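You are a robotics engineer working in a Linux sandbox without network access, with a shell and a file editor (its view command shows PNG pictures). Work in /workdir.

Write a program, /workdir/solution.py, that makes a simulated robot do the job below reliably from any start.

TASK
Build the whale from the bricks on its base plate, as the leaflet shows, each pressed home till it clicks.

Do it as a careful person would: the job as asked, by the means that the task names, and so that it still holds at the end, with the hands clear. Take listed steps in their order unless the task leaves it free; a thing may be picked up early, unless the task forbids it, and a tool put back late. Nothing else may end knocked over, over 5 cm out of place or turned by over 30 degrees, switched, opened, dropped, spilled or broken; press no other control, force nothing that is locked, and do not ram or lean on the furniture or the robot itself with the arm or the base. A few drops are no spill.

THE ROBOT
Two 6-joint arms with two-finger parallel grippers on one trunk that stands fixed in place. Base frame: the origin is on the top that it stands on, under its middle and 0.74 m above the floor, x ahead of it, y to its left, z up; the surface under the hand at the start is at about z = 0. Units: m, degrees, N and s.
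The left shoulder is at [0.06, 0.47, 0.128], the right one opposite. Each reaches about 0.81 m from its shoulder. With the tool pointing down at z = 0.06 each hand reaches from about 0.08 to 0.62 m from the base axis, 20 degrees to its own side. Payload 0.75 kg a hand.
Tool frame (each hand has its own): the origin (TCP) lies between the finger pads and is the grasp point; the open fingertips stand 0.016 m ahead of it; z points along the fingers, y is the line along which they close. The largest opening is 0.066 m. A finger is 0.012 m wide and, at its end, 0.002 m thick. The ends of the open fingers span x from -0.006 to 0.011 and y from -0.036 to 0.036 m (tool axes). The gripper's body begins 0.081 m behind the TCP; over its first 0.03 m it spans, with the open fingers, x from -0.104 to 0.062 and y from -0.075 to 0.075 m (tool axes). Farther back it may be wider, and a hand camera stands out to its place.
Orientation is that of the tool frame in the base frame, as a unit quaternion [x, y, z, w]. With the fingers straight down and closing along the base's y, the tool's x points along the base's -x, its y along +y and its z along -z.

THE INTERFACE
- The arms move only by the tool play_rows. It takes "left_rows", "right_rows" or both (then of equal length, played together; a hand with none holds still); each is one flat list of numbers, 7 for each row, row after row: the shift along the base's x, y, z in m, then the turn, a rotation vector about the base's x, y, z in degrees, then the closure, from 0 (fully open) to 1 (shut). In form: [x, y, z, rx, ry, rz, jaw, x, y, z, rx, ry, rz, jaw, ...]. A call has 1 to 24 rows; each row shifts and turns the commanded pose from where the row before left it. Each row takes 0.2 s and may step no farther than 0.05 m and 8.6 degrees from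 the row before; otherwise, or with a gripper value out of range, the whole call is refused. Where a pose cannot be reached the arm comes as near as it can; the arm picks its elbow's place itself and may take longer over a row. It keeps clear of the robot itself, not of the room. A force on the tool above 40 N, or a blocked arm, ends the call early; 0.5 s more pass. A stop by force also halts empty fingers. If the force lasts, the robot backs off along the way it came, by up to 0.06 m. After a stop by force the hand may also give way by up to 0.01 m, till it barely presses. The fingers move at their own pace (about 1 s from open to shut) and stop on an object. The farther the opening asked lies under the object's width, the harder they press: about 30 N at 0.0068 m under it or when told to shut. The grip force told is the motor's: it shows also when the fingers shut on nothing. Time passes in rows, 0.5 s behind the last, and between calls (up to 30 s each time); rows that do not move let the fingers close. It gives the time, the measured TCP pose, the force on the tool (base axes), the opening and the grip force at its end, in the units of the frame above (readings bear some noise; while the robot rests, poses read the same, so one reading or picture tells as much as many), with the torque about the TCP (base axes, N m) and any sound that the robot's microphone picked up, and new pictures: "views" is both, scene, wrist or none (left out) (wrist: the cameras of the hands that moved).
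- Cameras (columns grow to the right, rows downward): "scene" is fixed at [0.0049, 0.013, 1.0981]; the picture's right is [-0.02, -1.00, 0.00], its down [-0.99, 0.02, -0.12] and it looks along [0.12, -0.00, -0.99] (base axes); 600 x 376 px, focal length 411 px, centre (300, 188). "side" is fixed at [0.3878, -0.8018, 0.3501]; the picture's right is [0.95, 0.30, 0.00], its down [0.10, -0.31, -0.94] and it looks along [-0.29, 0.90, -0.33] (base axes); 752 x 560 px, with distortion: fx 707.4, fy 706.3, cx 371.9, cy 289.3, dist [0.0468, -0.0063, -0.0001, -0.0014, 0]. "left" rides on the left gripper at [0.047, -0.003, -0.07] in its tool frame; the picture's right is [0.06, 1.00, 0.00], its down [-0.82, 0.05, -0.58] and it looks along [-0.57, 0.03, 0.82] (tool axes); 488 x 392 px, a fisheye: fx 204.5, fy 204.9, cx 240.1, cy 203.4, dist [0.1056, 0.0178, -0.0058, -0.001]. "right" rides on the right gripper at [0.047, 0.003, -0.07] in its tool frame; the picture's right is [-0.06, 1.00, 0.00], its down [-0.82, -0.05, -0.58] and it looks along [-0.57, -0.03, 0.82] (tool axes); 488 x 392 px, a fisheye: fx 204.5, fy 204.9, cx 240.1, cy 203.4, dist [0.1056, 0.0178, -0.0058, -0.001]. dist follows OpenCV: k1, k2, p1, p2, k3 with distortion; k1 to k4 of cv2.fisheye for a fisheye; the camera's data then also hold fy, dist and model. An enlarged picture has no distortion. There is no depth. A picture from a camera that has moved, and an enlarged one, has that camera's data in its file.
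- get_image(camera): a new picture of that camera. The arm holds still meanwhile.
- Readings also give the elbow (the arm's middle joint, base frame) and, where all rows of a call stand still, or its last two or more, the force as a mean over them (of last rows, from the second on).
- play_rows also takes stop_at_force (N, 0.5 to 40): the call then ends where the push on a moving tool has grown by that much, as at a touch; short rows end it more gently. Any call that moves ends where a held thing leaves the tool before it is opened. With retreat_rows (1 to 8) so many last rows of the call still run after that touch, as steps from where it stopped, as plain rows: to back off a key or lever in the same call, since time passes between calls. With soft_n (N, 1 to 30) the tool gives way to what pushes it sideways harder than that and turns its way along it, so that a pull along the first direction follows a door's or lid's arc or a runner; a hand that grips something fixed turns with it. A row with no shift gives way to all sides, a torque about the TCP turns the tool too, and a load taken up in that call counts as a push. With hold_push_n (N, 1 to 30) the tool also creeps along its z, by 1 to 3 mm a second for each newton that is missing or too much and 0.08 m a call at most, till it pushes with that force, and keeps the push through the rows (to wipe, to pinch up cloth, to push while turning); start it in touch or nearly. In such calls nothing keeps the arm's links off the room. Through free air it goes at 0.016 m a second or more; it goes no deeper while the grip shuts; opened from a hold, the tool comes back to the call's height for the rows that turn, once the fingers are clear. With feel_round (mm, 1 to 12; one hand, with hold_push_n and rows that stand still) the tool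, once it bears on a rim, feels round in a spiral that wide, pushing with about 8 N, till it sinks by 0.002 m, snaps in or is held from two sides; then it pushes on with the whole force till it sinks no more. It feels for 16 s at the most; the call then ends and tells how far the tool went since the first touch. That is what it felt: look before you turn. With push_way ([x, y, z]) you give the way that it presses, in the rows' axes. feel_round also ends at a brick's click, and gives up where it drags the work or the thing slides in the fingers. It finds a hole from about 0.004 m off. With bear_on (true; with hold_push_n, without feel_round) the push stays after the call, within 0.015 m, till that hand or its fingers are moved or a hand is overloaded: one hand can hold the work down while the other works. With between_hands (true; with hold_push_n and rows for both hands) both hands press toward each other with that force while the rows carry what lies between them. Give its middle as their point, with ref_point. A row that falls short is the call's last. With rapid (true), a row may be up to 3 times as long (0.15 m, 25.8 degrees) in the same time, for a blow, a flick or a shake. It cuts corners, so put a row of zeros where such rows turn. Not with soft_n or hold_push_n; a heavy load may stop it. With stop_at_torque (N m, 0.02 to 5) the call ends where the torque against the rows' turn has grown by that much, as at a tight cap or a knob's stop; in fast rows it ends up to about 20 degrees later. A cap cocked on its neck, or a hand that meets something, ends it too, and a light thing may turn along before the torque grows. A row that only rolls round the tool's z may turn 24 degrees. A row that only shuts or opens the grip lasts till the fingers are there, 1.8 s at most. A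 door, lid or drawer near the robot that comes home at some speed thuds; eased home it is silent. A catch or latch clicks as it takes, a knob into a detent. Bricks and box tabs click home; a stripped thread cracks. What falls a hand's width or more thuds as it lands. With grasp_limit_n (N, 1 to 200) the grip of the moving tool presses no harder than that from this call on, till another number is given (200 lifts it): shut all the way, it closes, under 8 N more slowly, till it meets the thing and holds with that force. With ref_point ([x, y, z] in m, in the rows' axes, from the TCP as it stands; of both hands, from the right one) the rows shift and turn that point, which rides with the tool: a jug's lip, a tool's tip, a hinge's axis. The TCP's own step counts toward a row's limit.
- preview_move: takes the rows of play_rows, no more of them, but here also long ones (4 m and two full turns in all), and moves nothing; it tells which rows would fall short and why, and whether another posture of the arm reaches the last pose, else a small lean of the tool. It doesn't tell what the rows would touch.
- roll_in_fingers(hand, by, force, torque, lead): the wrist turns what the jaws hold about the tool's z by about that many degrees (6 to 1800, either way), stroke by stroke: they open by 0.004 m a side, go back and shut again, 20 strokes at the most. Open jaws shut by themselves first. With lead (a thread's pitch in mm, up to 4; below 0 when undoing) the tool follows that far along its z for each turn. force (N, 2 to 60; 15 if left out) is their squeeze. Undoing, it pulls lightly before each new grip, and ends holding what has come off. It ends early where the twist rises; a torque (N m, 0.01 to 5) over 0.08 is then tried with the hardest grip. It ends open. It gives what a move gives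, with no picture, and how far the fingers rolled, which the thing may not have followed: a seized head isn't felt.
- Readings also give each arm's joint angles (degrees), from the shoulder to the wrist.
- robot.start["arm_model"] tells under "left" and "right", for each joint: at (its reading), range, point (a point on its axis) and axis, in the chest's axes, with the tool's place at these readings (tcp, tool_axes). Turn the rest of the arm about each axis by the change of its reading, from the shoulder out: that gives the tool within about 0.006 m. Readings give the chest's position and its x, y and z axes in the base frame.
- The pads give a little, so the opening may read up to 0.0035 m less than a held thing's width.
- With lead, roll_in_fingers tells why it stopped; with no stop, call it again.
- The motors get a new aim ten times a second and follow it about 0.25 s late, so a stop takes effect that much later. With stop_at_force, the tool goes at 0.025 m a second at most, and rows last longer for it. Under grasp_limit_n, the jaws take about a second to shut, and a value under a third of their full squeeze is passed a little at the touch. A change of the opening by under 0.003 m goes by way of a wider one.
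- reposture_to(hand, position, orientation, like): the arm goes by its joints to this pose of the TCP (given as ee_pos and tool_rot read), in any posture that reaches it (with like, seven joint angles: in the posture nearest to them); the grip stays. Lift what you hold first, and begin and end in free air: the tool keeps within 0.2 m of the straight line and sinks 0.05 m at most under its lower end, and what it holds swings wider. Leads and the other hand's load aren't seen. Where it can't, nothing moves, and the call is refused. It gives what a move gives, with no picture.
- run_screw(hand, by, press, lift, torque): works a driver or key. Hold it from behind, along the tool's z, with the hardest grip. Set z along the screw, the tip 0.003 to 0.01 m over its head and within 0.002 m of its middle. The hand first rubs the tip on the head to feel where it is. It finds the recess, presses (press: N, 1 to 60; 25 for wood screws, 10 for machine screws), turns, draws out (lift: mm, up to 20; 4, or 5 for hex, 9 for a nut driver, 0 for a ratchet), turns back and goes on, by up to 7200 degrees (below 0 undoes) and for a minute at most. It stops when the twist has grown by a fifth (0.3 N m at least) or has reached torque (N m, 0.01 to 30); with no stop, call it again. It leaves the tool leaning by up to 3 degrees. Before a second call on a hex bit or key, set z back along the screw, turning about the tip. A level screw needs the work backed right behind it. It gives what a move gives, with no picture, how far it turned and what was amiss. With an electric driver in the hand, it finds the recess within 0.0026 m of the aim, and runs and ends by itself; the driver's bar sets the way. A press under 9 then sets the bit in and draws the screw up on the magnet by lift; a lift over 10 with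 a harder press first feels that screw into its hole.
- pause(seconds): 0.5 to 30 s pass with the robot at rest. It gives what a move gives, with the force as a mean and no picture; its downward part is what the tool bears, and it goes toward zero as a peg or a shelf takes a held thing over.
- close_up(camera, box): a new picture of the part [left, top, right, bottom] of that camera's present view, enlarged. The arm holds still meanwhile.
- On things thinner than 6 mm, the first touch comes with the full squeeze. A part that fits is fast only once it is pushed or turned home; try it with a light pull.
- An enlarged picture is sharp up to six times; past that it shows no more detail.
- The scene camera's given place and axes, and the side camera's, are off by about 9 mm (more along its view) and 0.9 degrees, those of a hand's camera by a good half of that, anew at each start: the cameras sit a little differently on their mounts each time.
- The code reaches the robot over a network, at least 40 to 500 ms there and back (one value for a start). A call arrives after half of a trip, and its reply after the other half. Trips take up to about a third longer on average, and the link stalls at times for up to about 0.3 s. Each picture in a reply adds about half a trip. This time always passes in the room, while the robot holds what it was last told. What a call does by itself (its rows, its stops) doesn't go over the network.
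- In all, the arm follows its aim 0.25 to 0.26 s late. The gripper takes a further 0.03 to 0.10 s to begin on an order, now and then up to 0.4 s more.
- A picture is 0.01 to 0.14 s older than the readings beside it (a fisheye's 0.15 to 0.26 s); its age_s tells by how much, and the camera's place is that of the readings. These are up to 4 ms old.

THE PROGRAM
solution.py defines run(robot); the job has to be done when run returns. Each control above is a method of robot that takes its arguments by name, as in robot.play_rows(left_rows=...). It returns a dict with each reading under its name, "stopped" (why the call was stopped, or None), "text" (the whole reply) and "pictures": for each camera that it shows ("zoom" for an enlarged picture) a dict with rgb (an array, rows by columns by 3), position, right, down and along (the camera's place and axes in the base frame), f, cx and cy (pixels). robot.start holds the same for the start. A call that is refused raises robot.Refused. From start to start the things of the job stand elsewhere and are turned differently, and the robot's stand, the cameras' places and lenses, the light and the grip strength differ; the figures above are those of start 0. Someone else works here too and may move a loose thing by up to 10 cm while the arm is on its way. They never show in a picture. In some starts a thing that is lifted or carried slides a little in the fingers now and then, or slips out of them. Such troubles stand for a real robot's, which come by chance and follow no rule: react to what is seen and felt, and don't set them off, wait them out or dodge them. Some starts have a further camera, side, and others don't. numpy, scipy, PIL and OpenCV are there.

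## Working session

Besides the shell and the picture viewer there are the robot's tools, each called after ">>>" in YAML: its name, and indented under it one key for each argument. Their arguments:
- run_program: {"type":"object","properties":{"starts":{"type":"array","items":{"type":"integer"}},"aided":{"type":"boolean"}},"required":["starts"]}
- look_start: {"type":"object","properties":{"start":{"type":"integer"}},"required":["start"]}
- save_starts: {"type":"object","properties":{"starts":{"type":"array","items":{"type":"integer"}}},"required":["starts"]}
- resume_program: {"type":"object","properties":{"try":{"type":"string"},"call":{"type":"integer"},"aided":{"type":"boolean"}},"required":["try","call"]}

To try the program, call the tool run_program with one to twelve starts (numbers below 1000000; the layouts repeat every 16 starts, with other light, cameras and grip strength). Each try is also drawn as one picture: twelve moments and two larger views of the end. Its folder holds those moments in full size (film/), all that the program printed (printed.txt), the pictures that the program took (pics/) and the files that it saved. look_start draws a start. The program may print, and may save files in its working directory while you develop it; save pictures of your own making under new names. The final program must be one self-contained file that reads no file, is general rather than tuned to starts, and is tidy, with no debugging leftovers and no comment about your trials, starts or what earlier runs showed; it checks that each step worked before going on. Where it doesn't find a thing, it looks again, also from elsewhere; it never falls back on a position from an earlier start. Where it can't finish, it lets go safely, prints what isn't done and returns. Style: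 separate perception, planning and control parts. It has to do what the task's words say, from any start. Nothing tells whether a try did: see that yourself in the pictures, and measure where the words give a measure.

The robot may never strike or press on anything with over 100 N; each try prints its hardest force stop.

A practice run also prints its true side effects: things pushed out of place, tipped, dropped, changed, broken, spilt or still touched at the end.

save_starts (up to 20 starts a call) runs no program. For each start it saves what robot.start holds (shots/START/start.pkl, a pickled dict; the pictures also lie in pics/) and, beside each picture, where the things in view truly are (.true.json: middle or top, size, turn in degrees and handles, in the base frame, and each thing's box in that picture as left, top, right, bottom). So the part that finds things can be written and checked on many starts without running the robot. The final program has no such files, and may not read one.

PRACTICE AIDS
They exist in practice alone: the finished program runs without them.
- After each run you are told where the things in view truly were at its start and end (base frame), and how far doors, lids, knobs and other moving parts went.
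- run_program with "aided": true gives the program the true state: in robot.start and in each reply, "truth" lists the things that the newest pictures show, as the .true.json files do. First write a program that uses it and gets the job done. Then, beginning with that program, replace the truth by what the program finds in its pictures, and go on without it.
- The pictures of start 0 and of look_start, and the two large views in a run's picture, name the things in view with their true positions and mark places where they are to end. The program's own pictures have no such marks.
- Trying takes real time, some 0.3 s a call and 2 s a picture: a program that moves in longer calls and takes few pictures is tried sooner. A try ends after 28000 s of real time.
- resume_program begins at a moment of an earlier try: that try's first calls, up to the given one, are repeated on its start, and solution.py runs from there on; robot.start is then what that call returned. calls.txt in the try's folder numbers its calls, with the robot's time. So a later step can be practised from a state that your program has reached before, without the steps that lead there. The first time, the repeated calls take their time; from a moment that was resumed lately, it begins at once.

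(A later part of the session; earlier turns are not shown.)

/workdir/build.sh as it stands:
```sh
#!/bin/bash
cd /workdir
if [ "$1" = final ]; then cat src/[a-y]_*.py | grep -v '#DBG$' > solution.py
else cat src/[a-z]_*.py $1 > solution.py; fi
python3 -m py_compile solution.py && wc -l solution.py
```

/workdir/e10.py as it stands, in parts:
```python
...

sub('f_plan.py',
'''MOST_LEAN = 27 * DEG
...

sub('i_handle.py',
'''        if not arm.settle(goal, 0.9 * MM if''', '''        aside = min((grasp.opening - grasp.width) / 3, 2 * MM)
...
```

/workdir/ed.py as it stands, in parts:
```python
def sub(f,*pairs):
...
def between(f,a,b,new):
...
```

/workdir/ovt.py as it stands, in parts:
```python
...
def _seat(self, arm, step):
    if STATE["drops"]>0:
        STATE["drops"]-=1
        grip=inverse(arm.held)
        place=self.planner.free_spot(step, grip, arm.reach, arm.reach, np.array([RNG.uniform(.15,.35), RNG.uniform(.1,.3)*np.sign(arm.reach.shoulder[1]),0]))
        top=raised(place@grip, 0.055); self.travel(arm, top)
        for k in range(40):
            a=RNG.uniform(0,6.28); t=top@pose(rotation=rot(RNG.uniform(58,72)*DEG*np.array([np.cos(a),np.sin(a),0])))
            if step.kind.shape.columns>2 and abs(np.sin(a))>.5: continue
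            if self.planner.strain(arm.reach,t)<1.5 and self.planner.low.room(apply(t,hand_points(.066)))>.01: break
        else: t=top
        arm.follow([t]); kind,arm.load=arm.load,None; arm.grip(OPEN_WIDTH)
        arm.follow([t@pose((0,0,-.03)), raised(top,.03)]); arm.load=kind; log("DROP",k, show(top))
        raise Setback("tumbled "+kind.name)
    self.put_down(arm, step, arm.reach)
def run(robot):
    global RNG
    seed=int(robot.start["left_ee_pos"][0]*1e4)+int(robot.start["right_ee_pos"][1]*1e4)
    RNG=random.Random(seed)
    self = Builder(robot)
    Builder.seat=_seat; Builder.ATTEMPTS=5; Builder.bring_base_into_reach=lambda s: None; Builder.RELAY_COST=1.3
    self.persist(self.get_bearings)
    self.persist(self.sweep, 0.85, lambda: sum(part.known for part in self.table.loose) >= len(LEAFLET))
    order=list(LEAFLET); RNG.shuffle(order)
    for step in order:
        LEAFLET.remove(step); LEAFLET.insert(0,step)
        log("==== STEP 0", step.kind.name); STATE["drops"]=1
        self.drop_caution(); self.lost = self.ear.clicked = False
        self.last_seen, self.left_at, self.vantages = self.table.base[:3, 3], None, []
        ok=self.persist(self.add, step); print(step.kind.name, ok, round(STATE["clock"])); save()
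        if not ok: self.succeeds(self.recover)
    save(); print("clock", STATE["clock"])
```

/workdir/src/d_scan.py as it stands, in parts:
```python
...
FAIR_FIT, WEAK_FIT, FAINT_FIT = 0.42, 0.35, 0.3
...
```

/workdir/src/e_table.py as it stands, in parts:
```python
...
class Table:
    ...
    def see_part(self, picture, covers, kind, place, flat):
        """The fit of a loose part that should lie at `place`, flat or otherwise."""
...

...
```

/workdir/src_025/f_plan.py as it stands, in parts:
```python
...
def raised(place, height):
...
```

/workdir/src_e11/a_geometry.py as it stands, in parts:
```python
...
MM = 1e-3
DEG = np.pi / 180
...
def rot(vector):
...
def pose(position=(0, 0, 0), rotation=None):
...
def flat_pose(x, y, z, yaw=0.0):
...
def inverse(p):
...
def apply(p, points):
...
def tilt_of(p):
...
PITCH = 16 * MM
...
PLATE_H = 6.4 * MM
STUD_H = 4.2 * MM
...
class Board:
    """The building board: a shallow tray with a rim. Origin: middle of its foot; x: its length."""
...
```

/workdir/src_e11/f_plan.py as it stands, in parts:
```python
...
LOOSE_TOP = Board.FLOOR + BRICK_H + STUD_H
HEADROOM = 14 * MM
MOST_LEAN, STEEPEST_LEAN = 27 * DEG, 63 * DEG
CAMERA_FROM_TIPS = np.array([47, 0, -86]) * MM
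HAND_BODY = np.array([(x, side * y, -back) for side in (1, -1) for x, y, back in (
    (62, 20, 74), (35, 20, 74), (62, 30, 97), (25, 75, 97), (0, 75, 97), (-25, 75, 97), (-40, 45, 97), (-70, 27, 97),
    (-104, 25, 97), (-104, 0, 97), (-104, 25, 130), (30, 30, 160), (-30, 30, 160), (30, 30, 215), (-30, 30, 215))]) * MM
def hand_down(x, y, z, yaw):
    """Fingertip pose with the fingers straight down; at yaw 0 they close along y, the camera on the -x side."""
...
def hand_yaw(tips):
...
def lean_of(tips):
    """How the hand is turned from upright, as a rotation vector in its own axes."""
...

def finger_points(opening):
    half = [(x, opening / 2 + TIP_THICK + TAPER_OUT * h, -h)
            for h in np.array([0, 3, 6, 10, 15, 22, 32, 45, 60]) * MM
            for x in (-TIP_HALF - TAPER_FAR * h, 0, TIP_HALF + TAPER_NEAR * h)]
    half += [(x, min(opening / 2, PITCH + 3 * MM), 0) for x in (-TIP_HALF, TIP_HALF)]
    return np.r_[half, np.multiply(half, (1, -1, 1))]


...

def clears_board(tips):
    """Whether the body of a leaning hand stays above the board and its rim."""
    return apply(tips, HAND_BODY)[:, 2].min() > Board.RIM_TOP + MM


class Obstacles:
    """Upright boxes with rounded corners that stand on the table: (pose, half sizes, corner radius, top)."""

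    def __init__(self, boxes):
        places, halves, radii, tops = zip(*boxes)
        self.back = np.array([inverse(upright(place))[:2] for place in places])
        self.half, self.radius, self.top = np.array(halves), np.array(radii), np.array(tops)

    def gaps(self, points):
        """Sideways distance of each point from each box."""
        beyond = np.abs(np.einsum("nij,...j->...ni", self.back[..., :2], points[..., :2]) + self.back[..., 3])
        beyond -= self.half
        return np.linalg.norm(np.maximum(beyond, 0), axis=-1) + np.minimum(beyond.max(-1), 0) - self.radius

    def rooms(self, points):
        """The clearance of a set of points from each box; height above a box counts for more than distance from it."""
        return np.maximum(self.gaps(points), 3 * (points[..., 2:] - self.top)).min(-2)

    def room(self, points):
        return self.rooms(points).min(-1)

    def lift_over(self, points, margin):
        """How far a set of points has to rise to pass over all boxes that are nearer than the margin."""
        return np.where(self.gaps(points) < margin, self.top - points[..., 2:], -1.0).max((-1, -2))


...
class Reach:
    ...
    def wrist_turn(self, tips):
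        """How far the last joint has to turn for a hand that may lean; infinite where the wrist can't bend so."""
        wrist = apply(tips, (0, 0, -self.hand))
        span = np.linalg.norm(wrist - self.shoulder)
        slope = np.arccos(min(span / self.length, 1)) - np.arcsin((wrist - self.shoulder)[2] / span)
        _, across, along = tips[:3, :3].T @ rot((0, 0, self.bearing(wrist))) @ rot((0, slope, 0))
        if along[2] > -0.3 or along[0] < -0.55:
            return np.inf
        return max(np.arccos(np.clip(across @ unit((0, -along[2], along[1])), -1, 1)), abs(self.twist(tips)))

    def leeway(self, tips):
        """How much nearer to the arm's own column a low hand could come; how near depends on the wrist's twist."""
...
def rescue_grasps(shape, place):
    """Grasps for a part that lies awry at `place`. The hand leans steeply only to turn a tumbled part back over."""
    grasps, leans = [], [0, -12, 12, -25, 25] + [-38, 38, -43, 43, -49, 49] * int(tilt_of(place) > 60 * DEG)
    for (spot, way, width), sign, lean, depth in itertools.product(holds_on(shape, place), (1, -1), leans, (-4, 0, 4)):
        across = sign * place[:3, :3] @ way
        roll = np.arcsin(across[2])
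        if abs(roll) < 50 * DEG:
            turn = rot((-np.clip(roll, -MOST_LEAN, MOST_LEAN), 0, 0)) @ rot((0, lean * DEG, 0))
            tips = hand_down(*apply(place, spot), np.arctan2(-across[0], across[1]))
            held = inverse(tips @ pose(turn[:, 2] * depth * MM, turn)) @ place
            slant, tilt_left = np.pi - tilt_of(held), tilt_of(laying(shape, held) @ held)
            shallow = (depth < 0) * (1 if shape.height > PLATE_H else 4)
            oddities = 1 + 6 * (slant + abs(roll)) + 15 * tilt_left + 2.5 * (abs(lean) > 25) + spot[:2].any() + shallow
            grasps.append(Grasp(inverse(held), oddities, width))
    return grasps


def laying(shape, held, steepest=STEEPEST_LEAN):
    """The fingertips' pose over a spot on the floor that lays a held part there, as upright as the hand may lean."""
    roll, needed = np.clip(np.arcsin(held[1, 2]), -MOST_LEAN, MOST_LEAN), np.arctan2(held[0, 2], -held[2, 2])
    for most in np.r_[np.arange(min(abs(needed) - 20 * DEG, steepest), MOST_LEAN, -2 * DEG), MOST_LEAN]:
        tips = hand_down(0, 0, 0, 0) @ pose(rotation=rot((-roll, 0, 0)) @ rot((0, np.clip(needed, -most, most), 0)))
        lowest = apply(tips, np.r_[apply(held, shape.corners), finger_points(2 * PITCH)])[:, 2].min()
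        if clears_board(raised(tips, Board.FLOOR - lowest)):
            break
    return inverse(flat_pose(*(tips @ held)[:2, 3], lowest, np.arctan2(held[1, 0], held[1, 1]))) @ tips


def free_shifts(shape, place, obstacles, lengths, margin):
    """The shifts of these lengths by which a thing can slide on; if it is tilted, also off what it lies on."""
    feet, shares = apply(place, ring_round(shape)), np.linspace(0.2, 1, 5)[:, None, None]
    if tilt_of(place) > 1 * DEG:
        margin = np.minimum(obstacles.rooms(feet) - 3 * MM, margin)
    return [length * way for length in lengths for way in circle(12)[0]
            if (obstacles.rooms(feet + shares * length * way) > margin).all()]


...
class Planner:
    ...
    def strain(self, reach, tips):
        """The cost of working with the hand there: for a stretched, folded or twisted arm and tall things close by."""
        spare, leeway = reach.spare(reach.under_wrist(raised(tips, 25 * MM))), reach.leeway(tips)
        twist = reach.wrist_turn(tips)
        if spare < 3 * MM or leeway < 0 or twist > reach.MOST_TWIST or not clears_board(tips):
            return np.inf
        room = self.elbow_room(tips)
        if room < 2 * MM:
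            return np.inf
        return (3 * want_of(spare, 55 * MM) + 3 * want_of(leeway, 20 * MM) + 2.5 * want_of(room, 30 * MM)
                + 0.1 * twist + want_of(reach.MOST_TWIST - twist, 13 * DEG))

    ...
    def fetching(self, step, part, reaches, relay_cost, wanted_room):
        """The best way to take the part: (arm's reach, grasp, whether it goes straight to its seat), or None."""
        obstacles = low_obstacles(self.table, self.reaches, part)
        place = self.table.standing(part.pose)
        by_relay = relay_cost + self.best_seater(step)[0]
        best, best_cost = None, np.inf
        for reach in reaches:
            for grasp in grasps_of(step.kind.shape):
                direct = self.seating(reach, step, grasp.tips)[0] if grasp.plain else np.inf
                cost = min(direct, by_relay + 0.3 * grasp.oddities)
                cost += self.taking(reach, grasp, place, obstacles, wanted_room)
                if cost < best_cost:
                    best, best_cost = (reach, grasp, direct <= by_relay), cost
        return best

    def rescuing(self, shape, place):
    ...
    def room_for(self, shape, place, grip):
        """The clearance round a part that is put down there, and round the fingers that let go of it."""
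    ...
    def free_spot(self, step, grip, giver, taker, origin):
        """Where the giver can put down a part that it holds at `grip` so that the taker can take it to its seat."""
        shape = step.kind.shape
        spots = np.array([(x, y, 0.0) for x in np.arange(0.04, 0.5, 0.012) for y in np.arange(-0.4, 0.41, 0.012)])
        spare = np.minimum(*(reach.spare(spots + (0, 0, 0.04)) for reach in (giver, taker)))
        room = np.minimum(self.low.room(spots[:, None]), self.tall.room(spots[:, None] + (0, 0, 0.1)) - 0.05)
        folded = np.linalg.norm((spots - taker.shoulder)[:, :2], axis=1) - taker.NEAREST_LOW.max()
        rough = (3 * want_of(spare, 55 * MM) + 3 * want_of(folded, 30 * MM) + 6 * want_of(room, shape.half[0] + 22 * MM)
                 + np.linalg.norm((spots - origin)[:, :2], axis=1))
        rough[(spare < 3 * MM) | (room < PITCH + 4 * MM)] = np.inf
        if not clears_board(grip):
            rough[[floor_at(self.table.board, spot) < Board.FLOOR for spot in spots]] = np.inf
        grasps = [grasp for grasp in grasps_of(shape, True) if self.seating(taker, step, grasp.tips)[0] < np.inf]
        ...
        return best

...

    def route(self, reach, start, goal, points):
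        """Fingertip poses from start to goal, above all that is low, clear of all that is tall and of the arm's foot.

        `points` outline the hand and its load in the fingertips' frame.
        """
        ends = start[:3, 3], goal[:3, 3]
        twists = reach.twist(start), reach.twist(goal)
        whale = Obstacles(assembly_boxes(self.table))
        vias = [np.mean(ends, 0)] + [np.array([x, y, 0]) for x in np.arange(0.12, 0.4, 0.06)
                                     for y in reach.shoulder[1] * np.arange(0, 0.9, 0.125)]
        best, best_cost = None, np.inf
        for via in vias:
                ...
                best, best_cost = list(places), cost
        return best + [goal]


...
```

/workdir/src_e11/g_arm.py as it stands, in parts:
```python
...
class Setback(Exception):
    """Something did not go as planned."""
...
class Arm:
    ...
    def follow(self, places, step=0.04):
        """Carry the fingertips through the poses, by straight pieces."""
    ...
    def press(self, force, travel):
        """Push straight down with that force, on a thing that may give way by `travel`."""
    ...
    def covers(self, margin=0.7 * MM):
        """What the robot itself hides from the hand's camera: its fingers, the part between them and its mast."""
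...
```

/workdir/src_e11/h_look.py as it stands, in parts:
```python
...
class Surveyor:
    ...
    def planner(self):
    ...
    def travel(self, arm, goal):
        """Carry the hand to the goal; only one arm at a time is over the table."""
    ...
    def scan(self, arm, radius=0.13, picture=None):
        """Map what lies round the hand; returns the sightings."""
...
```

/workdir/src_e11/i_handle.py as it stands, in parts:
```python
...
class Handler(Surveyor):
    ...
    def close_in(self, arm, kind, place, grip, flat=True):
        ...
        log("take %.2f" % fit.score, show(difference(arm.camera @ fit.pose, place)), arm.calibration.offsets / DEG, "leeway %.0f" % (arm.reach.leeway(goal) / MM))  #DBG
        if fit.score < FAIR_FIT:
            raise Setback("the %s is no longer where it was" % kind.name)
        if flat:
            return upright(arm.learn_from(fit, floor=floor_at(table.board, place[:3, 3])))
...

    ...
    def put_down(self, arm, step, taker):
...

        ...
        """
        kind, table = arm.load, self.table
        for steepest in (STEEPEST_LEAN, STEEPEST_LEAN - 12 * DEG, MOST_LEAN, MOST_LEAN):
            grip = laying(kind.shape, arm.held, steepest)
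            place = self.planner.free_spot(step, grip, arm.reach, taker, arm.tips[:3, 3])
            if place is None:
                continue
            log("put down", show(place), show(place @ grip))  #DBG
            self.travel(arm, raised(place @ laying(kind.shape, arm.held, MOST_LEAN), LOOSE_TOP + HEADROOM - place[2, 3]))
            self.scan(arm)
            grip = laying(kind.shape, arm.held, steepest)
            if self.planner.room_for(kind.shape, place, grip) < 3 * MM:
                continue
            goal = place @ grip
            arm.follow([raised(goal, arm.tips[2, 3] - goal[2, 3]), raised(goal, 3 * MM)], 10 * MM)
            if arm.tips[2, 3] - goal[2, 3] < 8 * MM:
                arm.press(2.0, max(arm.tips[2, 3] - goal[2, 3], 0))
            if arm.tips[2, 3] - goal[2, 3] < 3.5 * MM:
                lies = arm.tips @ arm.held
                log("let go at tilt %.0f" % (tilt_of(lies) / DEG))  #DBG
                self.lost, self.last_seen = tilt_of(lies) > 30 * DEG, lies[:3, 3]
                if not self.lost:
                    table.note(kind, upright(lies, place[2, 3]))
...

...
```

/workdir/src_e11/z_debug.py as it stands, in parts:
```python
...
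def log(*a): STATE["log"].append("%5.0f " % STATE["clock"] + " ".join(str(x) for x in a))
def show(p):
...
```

```bash
cd /workdir && cat > e14.py <<'EOF'
from ed import *
sub('f_plan.py',
'MOST_LEAN, STEEPEST_LEAN = 27 * DEG, 63 * DEG\n', 'MOST_LEAN, STEEPEST_LEAN = 27 * DEG, 78 * DEG\nMOST_FALL = 42 * MM\n',
'along[0] < -0.55', 'along[0] < -0.42',
'''def finger_points(opening):''', '''def is_steep(tips):
    return np.linalg.norm(lean_of(tips)) > MOST_LEAN + 6 * DEG


def finger_points(opening):''',
'''            held = inverse(tips @ pose(turn[:, 2] * depth * MM, turn)) @ place
''', '''            grip = inverse(place) @ tips @ pose(turn[:, 2] * depth * MM, turn)
            held = inverse(pose(grip[:3, 2] * (1, 1, 0) * past) @ grip)
''',
'''    grasps, leans = [], [0, -12, 12, -25, 25] + [-38, 38, -43, 43, -49, 49] * int(tilt_of(place) > 60 * DEG)
''', '''    grasps, leans = [], [0, -12, 12, -25, 25] + [-38, 38, -43, 43, -49, 49] * int(tilt_of(place) > 60 * DEG)
    past = 4 * MM * (shape.form == "round")
''',
'''    """Grasps for a part that lies awry at `place`. The hand leans steeply only to turn a tumbled part back over."""
''', '''    """Grasps for a part that lies awry at `place`.

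    The hand leans steeply only to turn a tumbled part back over, and reaches past the middle of a round part,
    which would else be squeezed out.
    """
''',
'''    def route(self, reach, start, goal, points):
        """Fingertip poses from start to goal, above all that is low, clear of all that is tall and of the arm's foot.

        `points` outline the hand and its load in the fingertips' frame.
        """
''', '''    def route(self, reach, start, goal, points):
        """Fingertip poses from start to goal; a hand goes into a steep lean, or out of it, only on the spot.

        `points` outline the hand and its load in the fingertips' frame.
        """
        stops = [start] + [hand_down(*tips[:3, 3], hand_yaw(tips)) for tips in (start, goal) if is_steep(tips)] + [goal]
        return [place for ends in zip(stops, stops[1:]) for place in self.leg(reach, *ends, points)] + [goal]

    def leg(self, reach, start, goal, points):
        """A piece of a route: above all that is low, clear of all that is tall and of the arm's foot."""
''',
'        return best + [goal]\n', '        return best\n')
between('f_plan.py', 'def laying(', 'def free_shifts', '''def laying(shape, held, steepest=STEEPEST_LEAN):
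    """The fingertips' pose over a spot on the floor that lays a held part there, as upright as the hand may lean.

    A plate that would tip back onto its studs is let go a little higher up, where the hand can lean farther.
    """
    roll, needed = np.clip(np.arcsin(held[1, 2]), -MOST_LEAN, MOST_LEAN), np.arctan2(held[0, 2], -held[2, 2])
    for most in np.r_[np.arange(min(abs(needed) - 20 * DEG, steepest), MOST_LEAN, -2 * DEG), MOST_LEAN]:
        tips = hand_down(0, 0, 0, 0) @ pose(rotation=rot((-roll, 0, 0)) @ rot((0, np.clip(needed, -most, most), 0)))
        lowest = apply(tips, np.r_[apply(held, shape.corners), finger_points(2 * PITCH)])[:, 2].min()
        fall = max(-board_room(raised(tips, Board.FLOOR - lowest)), 0)
        if fall == 0 or (shape.height == PLATE_H and abs(needed) - most > 55 * DEG and fall < MOST_FALL):
            break
    return inverse(flat_pose(*(tips @ held)[:2, 3], lowest - 1.05 * fall, np.arctan2(held[1, 0], held[1, 1]))) @ tips


''')
between('f_plan.py', 'def clears_board', 'class Obstacles', '''def board_room(tips):
    """How far the body of a leaning hand stays above the board and its rim."""
    return apply(tips, HAND_BODY)[:, 2].min() - Board.RIM_TOP - MM


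''')
sub('f_plan.py', 'or not clears_board(tips):', 'or board_room(tips) < 0:', 'if not clears_board(grip):', 'if board_room(grip) < 0:')
between('i_handle.py', '        kind, table = arm.load, self.table\n        for steepest', '                lies = arm.tips @ arm.held', '''        kind, table = arm.load, self.table
        for steepest in (STEEPEST_LEAN, STEEPEST_LEAN - 6 * DEG, 50 * DEG, MOST_LEAN):
            grip = laying(kind.shape, arm.held, steepest)
            place = self.planner.free_spot(step, grip, arm.reach, taker, arm.tips[:3, 3])
            if place is None:
                continue
            log("put down", show(place), show(place @ grip))  #DBG
            lookout = place @ laying(kind.shape, arm.held, MOST_LEAN)
            self.travel(arm, raised(lookout, LOOSE_TOP + HEADROOM - place[2, 3]))
            self.scan(arm)
            grip = laying(kind.shape, arm.held, steepest)
            if self.planner.room_for(kind.shape, place, grip) < 3 * MM:
                continue
            goal = place @ grip
            arm.follow([raised(goal, max(arm.tips[2, 3] - goal[2, 3], 3 * MM)), raised(goal, 3 * MM)], 10 * MM)
            down = arm.tips[2, 3] - goal[2, 3] < 8 * MM
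            if down and not is_steep(goal):
                arm.press(2.0, max(arm.tips[2, 3] - goal[2, 3], 0))
                down = arm.tips[2, 3] - goal[2, 3] < 3.5 * MM
            if down:
''')
sub('i_handle.py', '''        if fit.score < FAIR_FIT:
            raise Setback("the %s is no longer where it was" % kind.name)
''', '''        if flat and FAINT_FIT < fit.score < 0.55:
            overturned = place @ pose((0, 0, kind.shape.height + STUD_H), rot((np.pi, 0, 0)))
            if table.see_part(picture, arm.covers(), kind, overturned, False).score > fit.score + 0.2:
                self.lost = True
                raise Setback("the %s lies upside down" % kind.name)
        if fit.score < FAIR_FIT:
            raise Setback("the %s is no longer where it was" % kind.name)
''')
EOF
python3 e14.py; grep -n clears_board src/*.py t56.py; cat t56.py; OMP_NUM_THREADS=1 timeout 550 python3 t56.py 1 40 | cut -c1-150
```

```text
from t11 import *
import sys
rng=np.random.default_rng(int(sys.argv[1]))
if sys.argv[1]=='0':
  for k in LOOSE_KINDS:
    for g in grasps_of(k.shape):
        G=g.tips@pose(rotation=rot((0.1,0,0)));d=difference(laying(k.shape,inverse(G)),G)
        assert np.abs(d[[0,1]]).max()<1e-6 and np.abs(d[3:]).max()<.04,(k.name,d)
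def rest(sh,R,xy,tb):
    pts=np.r_[sh.corners,np.c_[sh.studs,np.full(len(sh.studs),sh.height+STUD_H)]]
    P=pose(rotation=R)@pose((0,0,-sh.height/2));P=pose((*xy,0))@P
    return raised(P,floor_at(tb.board,np.r_[xy,0])-apply(P,pts)[:,2].min())
from scipy.spatial import ConvexHull
def topple(sh,R):
    pts=np.r_[sh.corners,np.concatenate([np.c_[sh.studs,np.full(len(sh.studs),sh.height+STUD_H)]+c*STUD_R for c in circle(8)[0]])]-(-.002*(sh.form=='slope'),0,sh.height*(.7 if sh.height<.01 else .55))
    h=lambda R:-(pts@R[2]).min()
    for _ in range(400):
        o=min((rot(a*.01)@R for a in circle(32)[0]),key=h)
        if h(o)>=h(R): break
        R=o
    return R
for n in range(int(sys.argv[2])):
    k=rng.integers(16);tb,Rs=truth_table(k);i=rng.integers(12)
    for s in LEAFLET[:i+1]:
        c=[p for p in tb.loose if p.kind is s.kind];tb.forget(*c[:1])
    tb.built=LEAFLET[:i];s=LEAFLET[i];sh=s.kind.shape;P=Planner(tb,Rs)
    while True:
        R=topple(sh,Rotation.random(random_state=rng).as_matrix())
        if R[2,2]<.5: break
    while True:
        xy=rng.uniform((.15,-.3),(.4,.3))
        if P.low.room(np.r_[xy,0][None])>sh.half[0]+.006: break
    o='%d %s:'%(k,s.kind.name);t0=time.process_time()
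    for it in range(4):
        pl=rest(sh,R,xy,tb);o+=' [%.0f]'%(tilt_of(pl)/DEG)
        if pl[2,2]>.9: break
        w=P.rescuing(sh,pl)
        if w is None: o+=' NOGRASP';break
        r,g=w;held=inverse(g.tips)
        for st in (STEEPEST_LEAN,STEEPEST_LEAN-12*DEG,MOST_LEAN):
            grip=laying(sh,held,st);f=P.free_spot(s,grip,r,P.best_seater(s)[1],pl[:3,3])
            if f is not None: break
            o+='!'
        if f is None: o+=' NOSPOT';break
        L=f@grip@held;o+=' w%.0f %.0f>%.0f =%.0f'%(g.width/MM,lean_of(pl@g.tips)[1]/DEG,lean_of(grip)[1]/DEG,tilt_of(L)/DEG)
        R=topple(sh,L[:3,:3]);xy=L[:2,3]
    print(o,'t%.0f'%(time.process_time()-t0),flush=True)
7 blue sloped brick: [90] w32 25>-45 =20 [0] t0
13 blue sloped brick: [90] w32 -49>27 =14 [0] t0
11 white round plate: [180] w32 43>-78 =59 [0] t0
11 blue sloped brick: [90] w32 -25>43 =22 [0] t0
5 light blue round brick: [90] w32 -25>45 =20 [0] t0
10 light blue round brick: [180] w32 43>-54 =83 [90] w32 -49>27 =14 [0] t1
7 grey 2x6 plate: [104] NOGRASP t0
4 grey 2x6 plate: [90] NOGRASP t0
2 red 2x2 plate: [180] w32 38>-78 =64 [0] t1
14 blue sloped brick: [90] w32 -25>43 =22 [0] t0
3 blue 2x2 brick: [90] w32 -49>27 =14 [0] t1
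0 grey 2x6 plate: [180] w32 -49>74 =57 [0] t1
15 grey 2x4 plate: [180] w32 -49>76 =55 [0] t1
12 blue 2x4 plate: [90] w32 -25>45 =20 [0] t1
7 white round plate: [180] w32 43>-78 =59 [0] t1
5 grey 2x6 plate: [90] NOGRASP t0
1 blue 2x2 brick: [90] w32 -25>45 =20 [0] t1
8 blue sloped brick: [140] w32 -43>47 =50 [0] t0
11 grey 2x6 plate: [180] w32 -25>78 =77 [0] t0
10 blue 2x4 plate: [90] w64 -49>27 =14 [0] t1
3 grey 2x6 plate: [180] w32 -49>74 =57 [0] t1
2 red 2x2 plate: [180] w32 43>-78 =59 [0] t1
2 white 2x3 brick: [128] w48 49>-55 =24 [0] t1
13 white 2x3 brick: [180] w32 38>-68 =74 [90] w32 49>-27 =14 [0] t2
12 blue 2x4 brick: [90] w64 -49>27 =14 [0] t1
15 blue sloped brick: [90] w32 25>-45 =20 [0] t0
10 white round plate: [180] w32 38>-78 =64 [0] t0
2 white 2x4 brick: [90] w64 49>-27 =14 [0] t1
11 blue sloped brick: [140] w32 25>-56 =59 [59] w32 -25>27 =7 [0] t1
7 blue sloped brick: [140] w32 -49>47 =44 [0] t1
11 blue 2x4 brick: [90] w32 49>-27 =14 [0] t1
5 blue 2x4 brick: [90] w64 -25>45 =20 [0] t1
15 white 2x3 brick: [90] w32 -25>45 =20 [0] t1
10 white 2x3 brick: [90] w48 -49>27 =14 [0] t1
1 blue sloped brick: [140] w32 25>-56 =59 [59] w32 -25>27 =7 [0] t1
15 blue 2x4 plate: [103] w64 -49>34 =20 [0] t1
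8 white 2x3 brick: [180]! w32 38>-66 =76 [90] w32 -25>45 =20 [0] t2
7 blue 2x4 brick: [90] w64 -49>27 =14 [0] t1
2 blue 2x4 plate: [180] w32 -49>76 =55 [0] t1
1 grey 2x6 plate: [180] w32 -49>74 =57 [0] t1
```

```bash
cd /workdir && python3 - <<'EOF'
s=open('ovt.py').read()
s=s.replace("top=raised(place@grip, 0.055)","top=raised(place@grip, 0.085 if step.kind.shape.height<.01 else .06)")
s=s.replace("RNG.uniform(58,72)","(RNG.uniform(85,100) if step.kind.shape.height<.01 else RNG.uniform(58,80))").replace("range(40)","range(200)")
s=s.replace("arm.follow([t@pose((0,0,-.03)), raised(top,.03)])","arm.follow([raised(top,.03)])")
s=s.replace("RNG.shuffle(order)\n","RNG.shuffle(order); order.sort(key=lambda s: (s.kind.shape.height>.01)+1.7*RNG.random())\n")
open('ovt.py','w').write(s)
EOF
./build.sh ovt.py
```

```text
2927 solution.py
```

>>> run_program:
  starts: [1,2,3,22,24,26]

```text
start 1: the program ran to its end; ended at 804 s after 407 calls; force stops 0; side effects: whale is still touched; picture: runs/036_start1/film.png
truly, at the start (base frame, m): light green base plate middle [0.318, -0.104, 0.013], turned -91.0 degrees; white two-by-four brick middle [0.108, 0.148, 0.012], turned 64.0 degrees; white two-by-three brick middle [0.382, 0.014, 0.02], turned 175.0 degrees; grey two-by-six building plate middle [0.245, -0.34, 0.013], turned -85.0 degrees; red two-by-two building plate middle [0.354, -0.247, 0.013], turned 113.0 degrees; blue two-by-four building plate middle [0.434, 0.115, 0.013], turned 111.0 degrees; blue two-by-four brick middle [0.423, -0.198, 0.02], turned 162.0 degrees; blue two-by-two sloped brick middle [0.321, 0.011, 0.02], turned 176.0 degrees; blue two-by-two brick middle [0.18, -0.046, 0.012], turned 81.0 degrees; grey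 two-by-four building plate middle [0.376, 0.25, 0.013], turned -5.0 degrees; blue two-by-two sloped brick middle [0.229, -0.204, 0.02], turned 103.0 degrees; light blue round brick middle [0.147, 0.327, 0.012], turned -168.0 degrees; white round plate middle [0.121, -0.288, 0.005], turned -135.0 degrees; building board middle [0.335, -0.1, 0.007], turned -90.0 degrees; whale leaflet middle [0.598, -0.076, 0.133], turned -92.0 degrees
truly, at the end (base frame, m): light green base plate middle [0.318, -0.104, 0.013], turned -91.0 degrees; white two-by-four brick middle [0.108, 0.148, 0.012], turned 64.0 degrees; white two-by-three brick middle [0.255, 0.022, 0.037], turned 89.0 degrees; grey two-by-six building plate middle [0.265, -0.27, 0.013], turned -119.0 degrees; red two-by-two building plate middle [0.354, -0.244, 0.013], turned 119.0 degrees; blue two-by-four building plate middle [0.109, -0.092, 0.005], turned 91.0 degrees; blue two-by-four brick middle [0.423, -0.198, 0.02], turned 162.0 degrees; blue two-by-two sloped brick middle [0.142, 0.051, 0.012], turned 91.0 degrees; blue two-by-two brick middle [0.18, -0.046, 0.012], turned 81.0 degrees; grey two-by-four building plate middle [0.064, -0.178, 0.005], turned -89.0 degrees; blue two-by-two sloped brick middle [0.291, -0.346, 0.02], turned 117.0 degrees; light blue round brick middle [0.334, -0.319, 0.02], turned 31.0 degrees; white round plate middle [0.386, -0.288, 0.013], turned -149.0 degrees; building board middle [0.335, -0.1, 0.007], turned -90.0 degrees; whale leaflet middle [0.598, -0.076, 0.133], turned -92.0 degrees
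Setback: tumbled grey 2x4 plate
grey 2x4 plate True 162
Setback: tumbled blue 2x4 plate
blue 2x4 plate True 274
Setback: tumbled light blue round brick
light blue round brick True 428
Setback: tumbled blue sloped brick
blue sloped brick True 532
Setback: tumbled grey 2x6 plate
grey 2x6 plate True 611
Setback: tumbled white round plate
white round plate True 751

start 2: the program ran to its end; ended at 803 s after 454 calls; force stops 0; side effects: whale is still touched; picture: runs/036_start2/film.png
truly, at the start (base frame, m): light green base plate middle [0.304, 0.008, 0.013], turned 174.0 degrees; white two-by-four brick middle [0.121, 0.157, 0.012], turned 130.0 degrees; white two-by-three brick middle [0.358, 0.122, 0.02], turned 169.0 degrees; grey two-by-six building plate middle [0.14, -0.087, 0.005], turned -146.0 degrees; red two-by-two building plate middle [0.18, 0.003, 0.005], turned -161.0 degrees; blue two-by-four building plate middle [0.364, 0.479, 0.005], turned 8.0 degrees; blue two-by-four brick middle [0.092, -0.245, 0.012], turned -120.0 degrees; blue two-by-two sloped brick middle [0.169, 0.373, 0.012], turned -115.0 degrees; blue two-by-two brick middle [0.317, -0.313, 0.02], turned 30.0 degrees; grey two-by-four building plate middle [0.268, 0.155, 0.013], turned -155.0 degrees; blue two-by-two sloped brick middle [0.405, 0.371, 0.02], turned -152.0 degrees; light blue round brick middle [0.414, 0.186, 0.02], turned -172.0 degrees; white round plate middle [0.405, -0.291, 0.013], turned 135.0 degrees; building board middle [0.335, 0.02, 0.007], turned -90.0 degrees; whale leaflet middle [0.599, 0.012, 0.133], turned -92.0 degrees
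truly, at the end (base frame, m): light green base plate middle [0.304, 0.008, 0.013], turned 174.0 degrees; white two-by-four brick middle [0.121, 0.157, 0.012], turned 130.0 degrees; white two-by-three brick middle [0.343, 0.306, 0.02], turned 149.0 degrees; grey two-by-six building plate middle [0.326, -0.112, 0.013], turned -119.0 degrees; red two-by-two building plate middle [0.389, 0.195, 0.013], turned -31.0 degrees; blue two-by-four building plate middle [0.273, 0.341, 0.013], turned -31.0 degrees; blue two-by-four brick middle [0.121, 0.066, 0.012], turned 91.0 degrees; blue two-by-two sloped brick middle [0.169, 0.374, 0.034], turned -115.0 degrees; blue two-by-two brick middle [0.252, -0.174, 0.02], turned -29.0 degrees; grey two-by-four building plate middle [0.258, 0.148, 0.013], turned 119.0 degrees; blue two-by-two sloped brick middle [0.43, 0.264, 0.02], turned 30.0 degrees; light blue round brick middle [0.316, 0.102, 0.02], turned 98.0 degrees; white round plate middle [0.241, -0.046, 0.018], turned -136.0 degrees; building board middle [0.335, 0.02, 0.007], turned -90.0 degrees
Setback: tumbled white round plate
Setback: the white round plate is no longer where it was
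Setback: the white round plate is no longer where it was
Setback: the white round plate is no longer where it was
Setback: the white round plate is no longer where it was
white round plate False 215
Setback: tumbled white 2x3 brick
white 2x3 brick True 277
Setback: tumbled light blue round brick
Setback: the light blue round brick is no longer where it was
Setback: the light blue round brick is no longer where it was
Setback: the light blue round brick is no longer where it was
Setback: the light blue round brick lies upside down
light blue round brick False 427
Setback: tumbled blue 2x2 brick
blue 2x2 brick True 479
Setback: tumbled blue 2x4 brick
blue 2x4 brick True 567
Setback: the grey 2x6 plate slipped out of the fingers
grey 2x6 plate True 609
Setback: tumbled red 2x2 plate
red 2x2 plate True 664
Setback: tumbled blue 2x4 plate
blue 2x4 plate True 714
Setback: tumbled grey 2x4 plate
grey 2x4 plate True 762
Setback: tumbled blue sloped brick

start 3: the program ran to its end; ended at 803 s after 291 calls; force stops 0; side effects: none; picture: runs/036_start3/film.png
truly, at the start (base frame, m): light green base plate middle [0.281, 0.034, 0.013], turned 165.0 degrees; white two-by-four brick middle [0.331, 0.247, 0.02], turned -128.0 degrees; white two-by-three brick middle [0.217, 0.252, 0.02], turned -81.0 degrees; grey two-by-six building plate middle [0.192, -0.204, 0.013], turned -83.0 degrees; red two-by-two building plate middle [0.202, -0.107, 0.013], turned -108.0 degrees; blue two-by-four building plate middle [0.275, 0.167, 0.013], turned -26.0 degrees; blue two-by-four brick middle [0.302, -0.084, 0.02], turned -81.0 degrees; blue two-by-two sloped brick middle [0.393, 0.339, 0.02], turned 162.0 degrees; blue two-by-two brick middle [0.342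, 0.147, 0.02], turned 3.0 degrees; grey two-by-four building plate middle [-0.005, 0.174, 0.005], turned 119.0 degrees; blue two-by-two sloped brick middle [0.223, 0.535, 0.012], turned -113.0 degrees; light blue round brick middle [0.193, 0.188, 0.02], turned -98.0 degrees; white round plate middle [0.365, -0.23, 0.013], turned -63.0 degrees; building board middle [0.285, 0.07, 0.007], turned -90.0 degrees; whale leaflet middle [0.546, 0.051, 0.133], turned -91.0 degrees
truly, at the end (base frame, m): light green base plate middle [0.281, 0.034, 0.013], turned 165.0 degrees; white two-by-four brick middle [0.331, 0.247, 0.02], turned -128.0 degrees; white two-by-three brick middle [0.217, 0.252, 0.02], turned -81.0 degrees; grey two-by-six building plate middle [0.061, 0.253, 0.005], turned 89.0 degrees; red two-by-two building plate middle [0.202, -0.107, 0.013], turned -108.0 degrees; blue two-by-four building plate middle [0.276, 0.152, 0.013], turned -61.0 degrees; blue two-by-four brick middle [0.303, -0.084, 0.02], turned -82.0 degrees; blue two-by-two sloped brick middle [0.393, 0.339, 0.02], turned 162.0 degrees; blue two-by-two brick middle [0.342, 0.147, 0.02], turned 3.0 degrees; grey two-by-four building plate middle [-0.005, 0.174, 0.005], turned 119.0 degrees; blue two-by-two sloped brick middle [0.223, 0.535, 0.012], turned -113.0 degrees; light blue round brick middle [0.193, 0.188, 0.02], turned -98.0 degrees; white round plate middle [0.213, 0.388, 0.013], turned -160.0 degrees; building board middle [0.285, 0.07, 0.007], turned -90.0 degrees; whale leaflet middle [0.546, 0.051, 0.133], turned -91.0 degrees; drum post middle [0.15, 0.32, -0.33], turned 0.0 degrees
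Setback: tumbled blue 2x4 plate
blue 2x4 plate True 126
Setback: tumbled grey 2x6 plate
Setback: the left hand did not get where it was sent
Setback: no grey 2x6 plate can be taken
Setback: the grey 2x6 plate is no longer where it was
grey 2x6 plate True 724
Setback: tumbled white round plate

start 22: the program ran to its end; ended at 813 s after 469 calls; force stops 0; side effects: whale is still touched; picture: runs/036_start22/film.png
truly, at the start (base frame, m): light green base plate middle [0.3, -0.035, 0.013], turned -132.0 degrees; white two-by-four brick middle [0.391, 0.239, 0.02], turned 85.0 degrees; white two-by-three brick middle [0.333, 0.336, 0.02], turned 39.0 degrees; grey two-by-six building plate middle [0.325, -0.334, 0.013], turned -66.0 degrees; red two-by-two building plate middle [0.113, 0.018, 0.005], turned 35.0 degrees; blue two-by-four building plate middle [0.18, 0.051, 0.013], turned -91.0 degrees; blue two-by-four brick middle [0.179, -0.347, 0.02], turned -95.0 degrees; blue two-by-two sloped brick middle [0.254, 0.437, 0.012], turned 4.0 degrees; blue two-by-two brick middle [0.253, -0.196, 0.02], turned 25.0 degrees; grey two-by-four building plate middle [0.338, 0.156, 0.013], turned 61.0 degrees; blue two-by-two sloped brick middle [0.026, 0.232, 0.012], turned -47.0 degrees; light blue round brick middle [0.035, 0.075, 0.012], turned -90.0 degrees; white round plate middle [0.38, -0.211, 0.013], turned 83.0 degrees; building board middle [0.285, -0.03, 0.007], turned -90.0 degrees; whale leaflet middle [0.546, -0.033, 0.133], turned -92.0 degrees
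truly, at the end (base frame, m): light green base plate middle [0.3, -0.034, 0.013], turned -133.0 degrees; white two-by-four brick middle [0.391, 0.239, 0.02], turned 85.0 degrees; white two-by-three brick middle [0.333, 0.336, 0.02], turned 39.0 degrees; grey two-by-six building plate middle [0.316, -0.313, 0.013], turned -150.0 degrees; red two-by-two building plate middle [0.184, -0.163, 0.013], turned 149.0 degrees; blue two-by-four building plate middle [0.23, -0.364, 0.013], turned -150.0 degrees; blue two-by-four brick middle [0.207, -0.255, 0.02], turned -120.0 degrees; blue two-by-two sloped brick middle [0.363, -0.219, 0.02], turned -89.0 degrees; blue two-by-two brick middle [0.253, -0.196, 0.02], turned 25.0 degrees; grey two-by-four building plate middle [0.244, 0.155, 0.013], turned 119.0 degrees; blue two-by-two sloped brick middle [0.212, 0.036, 0.037], turned -91.0 degrees; light blue round brick middle [0.207, -0.11, 0.02], turned -120.0 degrees; white round plate middle [0.316, -0.18, 0.013], turned 60.0 degrees; building board middle [0.285, -0.03, 0.007], turned -90.0 degrees; whale leaflet middle [0.546, -0.033, 0.133], turned -92.0 degrees
Setback: tumbled red 2x2 plate
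red 2x2 plate True 103
Setback: tumbled white round plate
white round plate True 200
Setback: tumbled grey 2x6 plate
grey 2x6 plate True 248
Setback: tumbled blue 2x4 brick
blue 2x4 brick True 312
Setback: tumbled blue 2x4 plate
blue 2x4 plate True 364
Setback: tumbled grey 2x4 plate
grey 2x4 plate True 420
Setback: tumbled blue sloped brick
blue sloped brick True 512
Setback: tumbled light blue round brick
light blue round brick True 658
Setback: tumbled blue sloped brick

start 24: the program ran to its end; ended at 812 s after 381 calls; force stops 0; side effects: none; picture: runs/036_start24/film.png
truly, at the start (base frame, m): light green base plate middle [0.273, -0.027, 0.013], turned -103.0 degrees; white two-by-four brick middle [0.354, 0.139, 0.02], turned 173.0 degrees; white two-by-three brick middle [0.155, 0.104, 0.012], turned -118.0 degrees; grey two-by-six building plate middle [0.393, -0.27, 0.013], turned 67.0 degrees; red two-by-two building plate middle [0.412, -0.09, 0.013], turned 180.0 degrees; blue two-by-four building plate middle [0.38, 0.476, 0.005], turned 10.0 degrees; blue two-by-four brick middle [0.421, -0.171, 0.02], turned -28.0 degrees; blue two-by-two sloped brick middle [0.206, 0.465, 0.012], turned -179.0 degrees; blue two-by-two brick middle [0.259, -0.297, 0.02], turned -134.0 degrees; grey two-by-four building plate middle [0.406, 0.24, 0.013], turned -112.0 degrees; blue two-by-two sloped brick middle [0.239, 0.141, 0.02], turned 66.0 degrees; light blue round brick middle [0.145, 0.205, 0.012], turned 96.0 degrees; white round plate middle [0.406, -0.038, 0.013], turned 76.0 degrees; building board middle [0.335, 0.02, 0.007], turned -90.0 degrees; whale leaflet middle [0.612, 0.049, 0.133], turned -90.0 degrees
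truly, at the end (base frame, m): light green base plate middle [0.273, -0.027, 0.013], turned -103.0 degrees; white two-by-four brick middle [0.354, 0.139, 0.02], turned 173.0 degrees; white two-by-three brick middle [0.155, 0.104, 0.012], turned -118.0 degrees; grey two-by-six building plate middle [0.393, -0.27, 0.013], turned 67.0 degrees; red two-by-two building plate middle [0.25, -0.149, 0.013], turned -119.0 degrees; blue two-by-four building plate middle [0.103, -0.024, 0.005], turned -150.0 degrees; blue two-by-four brick middle [0.421, -0.171, 0.02], turned -28.0 degrees; blue two-by-two sloped brick middle [0.206, 0.465, 0.012], turned -179.0 degrees; blue two-by-two brick middle [0.259, -0.297, 0.02], turned -134.0 degrees; grey two-by-four building plate middle [0.34, 0.271, 0.013], turned -31.0 degrees; blue two-by-two sloped brick middle [0.103, -0.098, 0.006], turned 151.0 degrees; light blue round brick middle [0.145, 0.205, 0.012], turned 96.0 degrees; white round plate middle [0.252, -0.208, 0.013], turned 151.0 degrees; building board middle [0.335, 0.02, 0.007], turned -90.0 degrees
Setback: tumbled blue 2x4 plate
Setback: the blue 2x4 plate is no longer where it was
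Setback: the blue 2x4 plate is no longer where it was
Setback: the blue 2x4 plate is no longer where it was
Setback: the blue 2x4 plate is no longer where it was
blue 2x4 plate False 543
Setback: tumbled red 2x2 plate
red 2x2 plate True 606
Setback: the left arm was stopped: stopped in row 7 (left hand): the held thing left the tool; the commanded pose is now the measured one
grey 2x4 plate True 653
Setback: tumbled white round plate
white round plate True 740
Setback: tumbled blue sloped brick

start 26: the program ran to its end; ended at 801 s after 471 calls; force stops 0; side effects: whale is still touched; picture: runs/036_start26/film.png
truly, at the start (base frame, m): light green base plate middle [0.327, 0.107, 0.013], turned -174.0 degrees; white two-by-four brick middle [0.242, 0.02, 0.02], turned -178.0 degrees; white two-by-three brick middle [0.252, 0.466, 0.012], turned -42.0 degrees; grey two-by-six building plate middle [0.272, -0.063, 0.013], turned 3.0 degrees; red two-by-two building plate middle [0.351, -0.045, 0.013], turned -95.0 degrees; blue two-by-four building plate middle [0.357, 0.207, 0.013], turned -28.0 degrees; blue two-by-four brick middle [0.423, -0.266, 0.02], turned 5.0 degrees; blue two-by-two sloped brick middle [0.26, 0.306, 0.02], turned 105.0 degrees; blue two-by-two brick middle [0.353, -0.149, 0.02], turned -123.0 degrees; grey two-by-four building plate middle [0.419, 0.356, 0.013], turned -44.0 degrees; blue two-by-two sloped brick middle [0.385, 0.459, 0.012], turned 149.0 degrees; light blue round brick middle [0.108, 0.129, 0.012], turned 54.0 degrees; white round plate middle [0.304, -0.292, 0.013], turned -1.0 degrees; building board middle [0.339, 0.003, 0.007], turned -91.0 degrees; whale leaflet middle [0.605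, 0.018, 0.133], turned -89.0 degrees
truly, at the end (base frame, m): light green base plate middle [0.327, 0.107, 0.013], turned -174.0 degrees; white two-by-four brick middle [0.242, 0.02, 0.02], turned -178.0 degrees; white two-by-three brick middle [0.421, 0.322, 0.02], turned -31.0 degrees; grey two-by-six building plate middle [0.061, 0.255, 0.005], turned 89.0 degrees; red two-by-two building plate middle [0.336, 0.347, 0.013], turned 59.0 degrees; blue two-by-four building plate middle [0.396, 0.214, 0.013], turned -31.0 degrees; blue two-by-four brick middle [0.301, 0.273, 0.02], turned 149.0 degrees; blue two-by-two sloped brick middle [0.262, 0.348, 0.02], turned 149.0 degrees; blue two-by-two brick middle [0.131, -0.064, 0.031], turned -89.0 degrees; grey two-by-four building plate middle [0.155, 0.291, 0.005], turned -61.0 degrees; blue two-by-two sloped brick middle [0.276, 0.198, 0.02], turned 65.0 degrees; light blue round brick middle [0.108, 0.129, 0.012], turned 54.0 degrees; white round plate middle [0.37, 0.286, 0.013], turned 59.0 degrees; building board middle [0.339, 0.003, 0.007], turned -91.0 degrees
Setback: tumbled grey 2x4 plate
grey 2x4 plate True 118
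Setback: tumbled white round plate
white round plate True 205
Setback: tumbled blue sloped brick
blue sloped brick True 250
Setback: tumbled blue 2x4 brick
blue 2x4 brick True 330
Setback: tumbled blue 2x4 plate
blue 2x4 plate True 376
Setback: tumbled red 2x2 plate
red 2x2 plate True 516
Setback: tumbled white 2x3 brick
Setback: the white 2x3 brick is no longer where it was
white 2x3 brick True 661
Setback: tumbled grey 2x6 plate
grey 2x6 plate True 754
```

```bash
cd /workdir && cat > lt.sh <<'EOF'
# lt.sh run t0 t1 : condensed log
awk -v a=$2 -v b=$3 '$1>=a && $1<=b' runs/$1/log.txt | grep -E "stray [0-9-]|#[0-9]+ (take|scan|stray)| take [0-9]|grip [0-9]|let go|SETBACK|put down|drag [pb]" | sed -E 's/ [0-9]+ \[\(\(.*//; s/\) \[.*leeway.*/)/; s/ at \[.*//; s/ +[0-9]+ +(#[0-9]+) .*/\1/; s/(grip [0-9.]+).*/\1/; s/stray 0.00.*/stray 0/; s/put down \([^)]*\)/put/; s/  +/ /g' | cut -c1-70 | tr '\n' ';' | sed 's/;#/\n#/g'; echo
EOF
chmod +x lt.sh; for s in 1 2 3 22 24 26; do echo -n "$s: "; grep -E "STEP|let go at" runs/036_start$s/log.txt | sed -E 's/ +[0-9]+ ==== STEP 0 /|/; s/ +[0-9]+ let go at tilt//' | tr -d '\n'; echo; done; ./lt.sh 036_start2 60 215; echo; ./lt.sh 036_start2 300 430
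```

```text
1: |grey 2x4 plate 0 0|blue 2x4 plate 0 0|light blue round brick 0 20 1|blue sloped brick 0 0|grey 2x6 plate 0 1|white round plate 79 62 0|white 2x3 brick 0
2: |white round plate 78|white 2x3 brick 0|light blue round brick 26|blue 2x2 brick 0|blue 2x4 brick 20 0|grey 2x6 plate 0|red 2x2 plate 0|blue 2x4 plate 0|grey 2x4 plate 0|blue sloped brick
3: |blue 2x4 plate 0|grey 2x6 plate 63 1|white round plate 0
22: |red 2x2 plate 1|white round plate 58 0|grey 2x6 plate 0|blue 2x4 brick 0 0|blue 2x4 plate 1|grey 2x4 plate 1|blue sloped brick 11 0|light blue round brick 0 13 0|blue sloped brick 0 40 0
24: |blue 2x4 plate 93 87 102 93 85 88|red 2x2 plate 0|grey 2x4 plate 0|white round plate 55 0|blue sloped brick 0
26: |grey 2x4 plate 0|white round plate 0 0|blue sloped brick 1|blue 2x4 brick 0 0|blue 2x4 plate 0|red 2x2 plate 0 58 0|white 2x3 brick 82 13 0|grey 2x6 plate 0 1|blue 2x2 brick 0
#7
#8; 66 take 0.72 (-0.2 0.6 -0.4 | 0.2 -0.2 0.0); 70 grip 30.6; 82 SETBACK tumbled white round plate
#10
#11; 88 stray 0.77 (231 -324 17.1 y-131 t5.1)
#12; 94 take 0.93 (-0.6 -3.5 -1.3 | -3.4 -1.2 -0.1); 97 grip 30.4; 99 put (253 -61 63.2 y142 t78.0); 110 let go at tilt 78; 128 stray 0.74 (244 -44 21.6 y-48 t23.4)
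#16; 141 take 0.25 (-4.3 -8.2 -6.6 | 3.4 -2.6 0.4); 141 SETBACK the white round plate is no longer where it was
#17; 153 stray 0.74 (244 -44 21.6 y-45 t23.5)
#19; 166 take 0.22 (-2.2 -2.7 -0.5 | -10.9 0.4 11.7); 166 SETBACK the white round plate is no longer where it was
#20; 177 stray 0.75 (244 -44 21.4 y-47 t23.5)
#22; 191 take 0.26 (-4.4 -8.6 -7.5 | 4.3 -4.4 0.9); 191 SETBACK the white round plate is no longer where it was
#23; 202 stray 0.74 (244 -44 21.5 y-46 t23.3)
#25; 215 take 0.27 (-4.7 -9.5 -7.8 | 4.7 -4.0 -0.4); 215 SETBACK the white round plate is no longer where it was;

#39
#40; 304 stray 0.41 (311 123 24.1 y-32 t89.2)
#41; 313 stray 0.44 (305 126 21.9 y-150 t88.0)
#42; 324 take 0.38 (7.1 -1.8 3.3 | -5.7 8.8 0.8); 324 SETBACK the light blue round brick is no longer where it was
#43
#44; 336 stray 0.48 (309 130 23.4 y-149 t88.3)
#45; 348 take 0.39 (2.5 -4.8 1.1 | -8.6 14.4 0.1); 348 SETBACK the light blue round brick is no longer where it was
#46
#47; 355 stray 0.28 (308 125 25.4 y-150 t84.8)
#48; 361 stray 0.19 (308 143 30.0 y-65 t40.7); 370 stray 0.43 (314 125 22.7 y-149 t88.6)
#50; 383 take 0.34 (-2.3 -0.0 2.5 | 0.8 -2.5 -0.7); 383 SETBACK the light blue round brick is no longer where it was
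#51
#52; 392 stray 0.43 (299 145 26.5 y-149 t82.0)
#53; 400 take 0.44 (-1.3 -1.9 -1.2 | -5.4 -3.1 -5.0); 406 grip 30.3; 407 put (308 98 20.0 y-146 t50.3); 416 let go at tilt 26
#56
#57; 427 take 0.43 (1.4 -0.6 -0.1 | -0.0 -0.1 6.3); 427 SETBACK the light blue round brick lies upside down;
```

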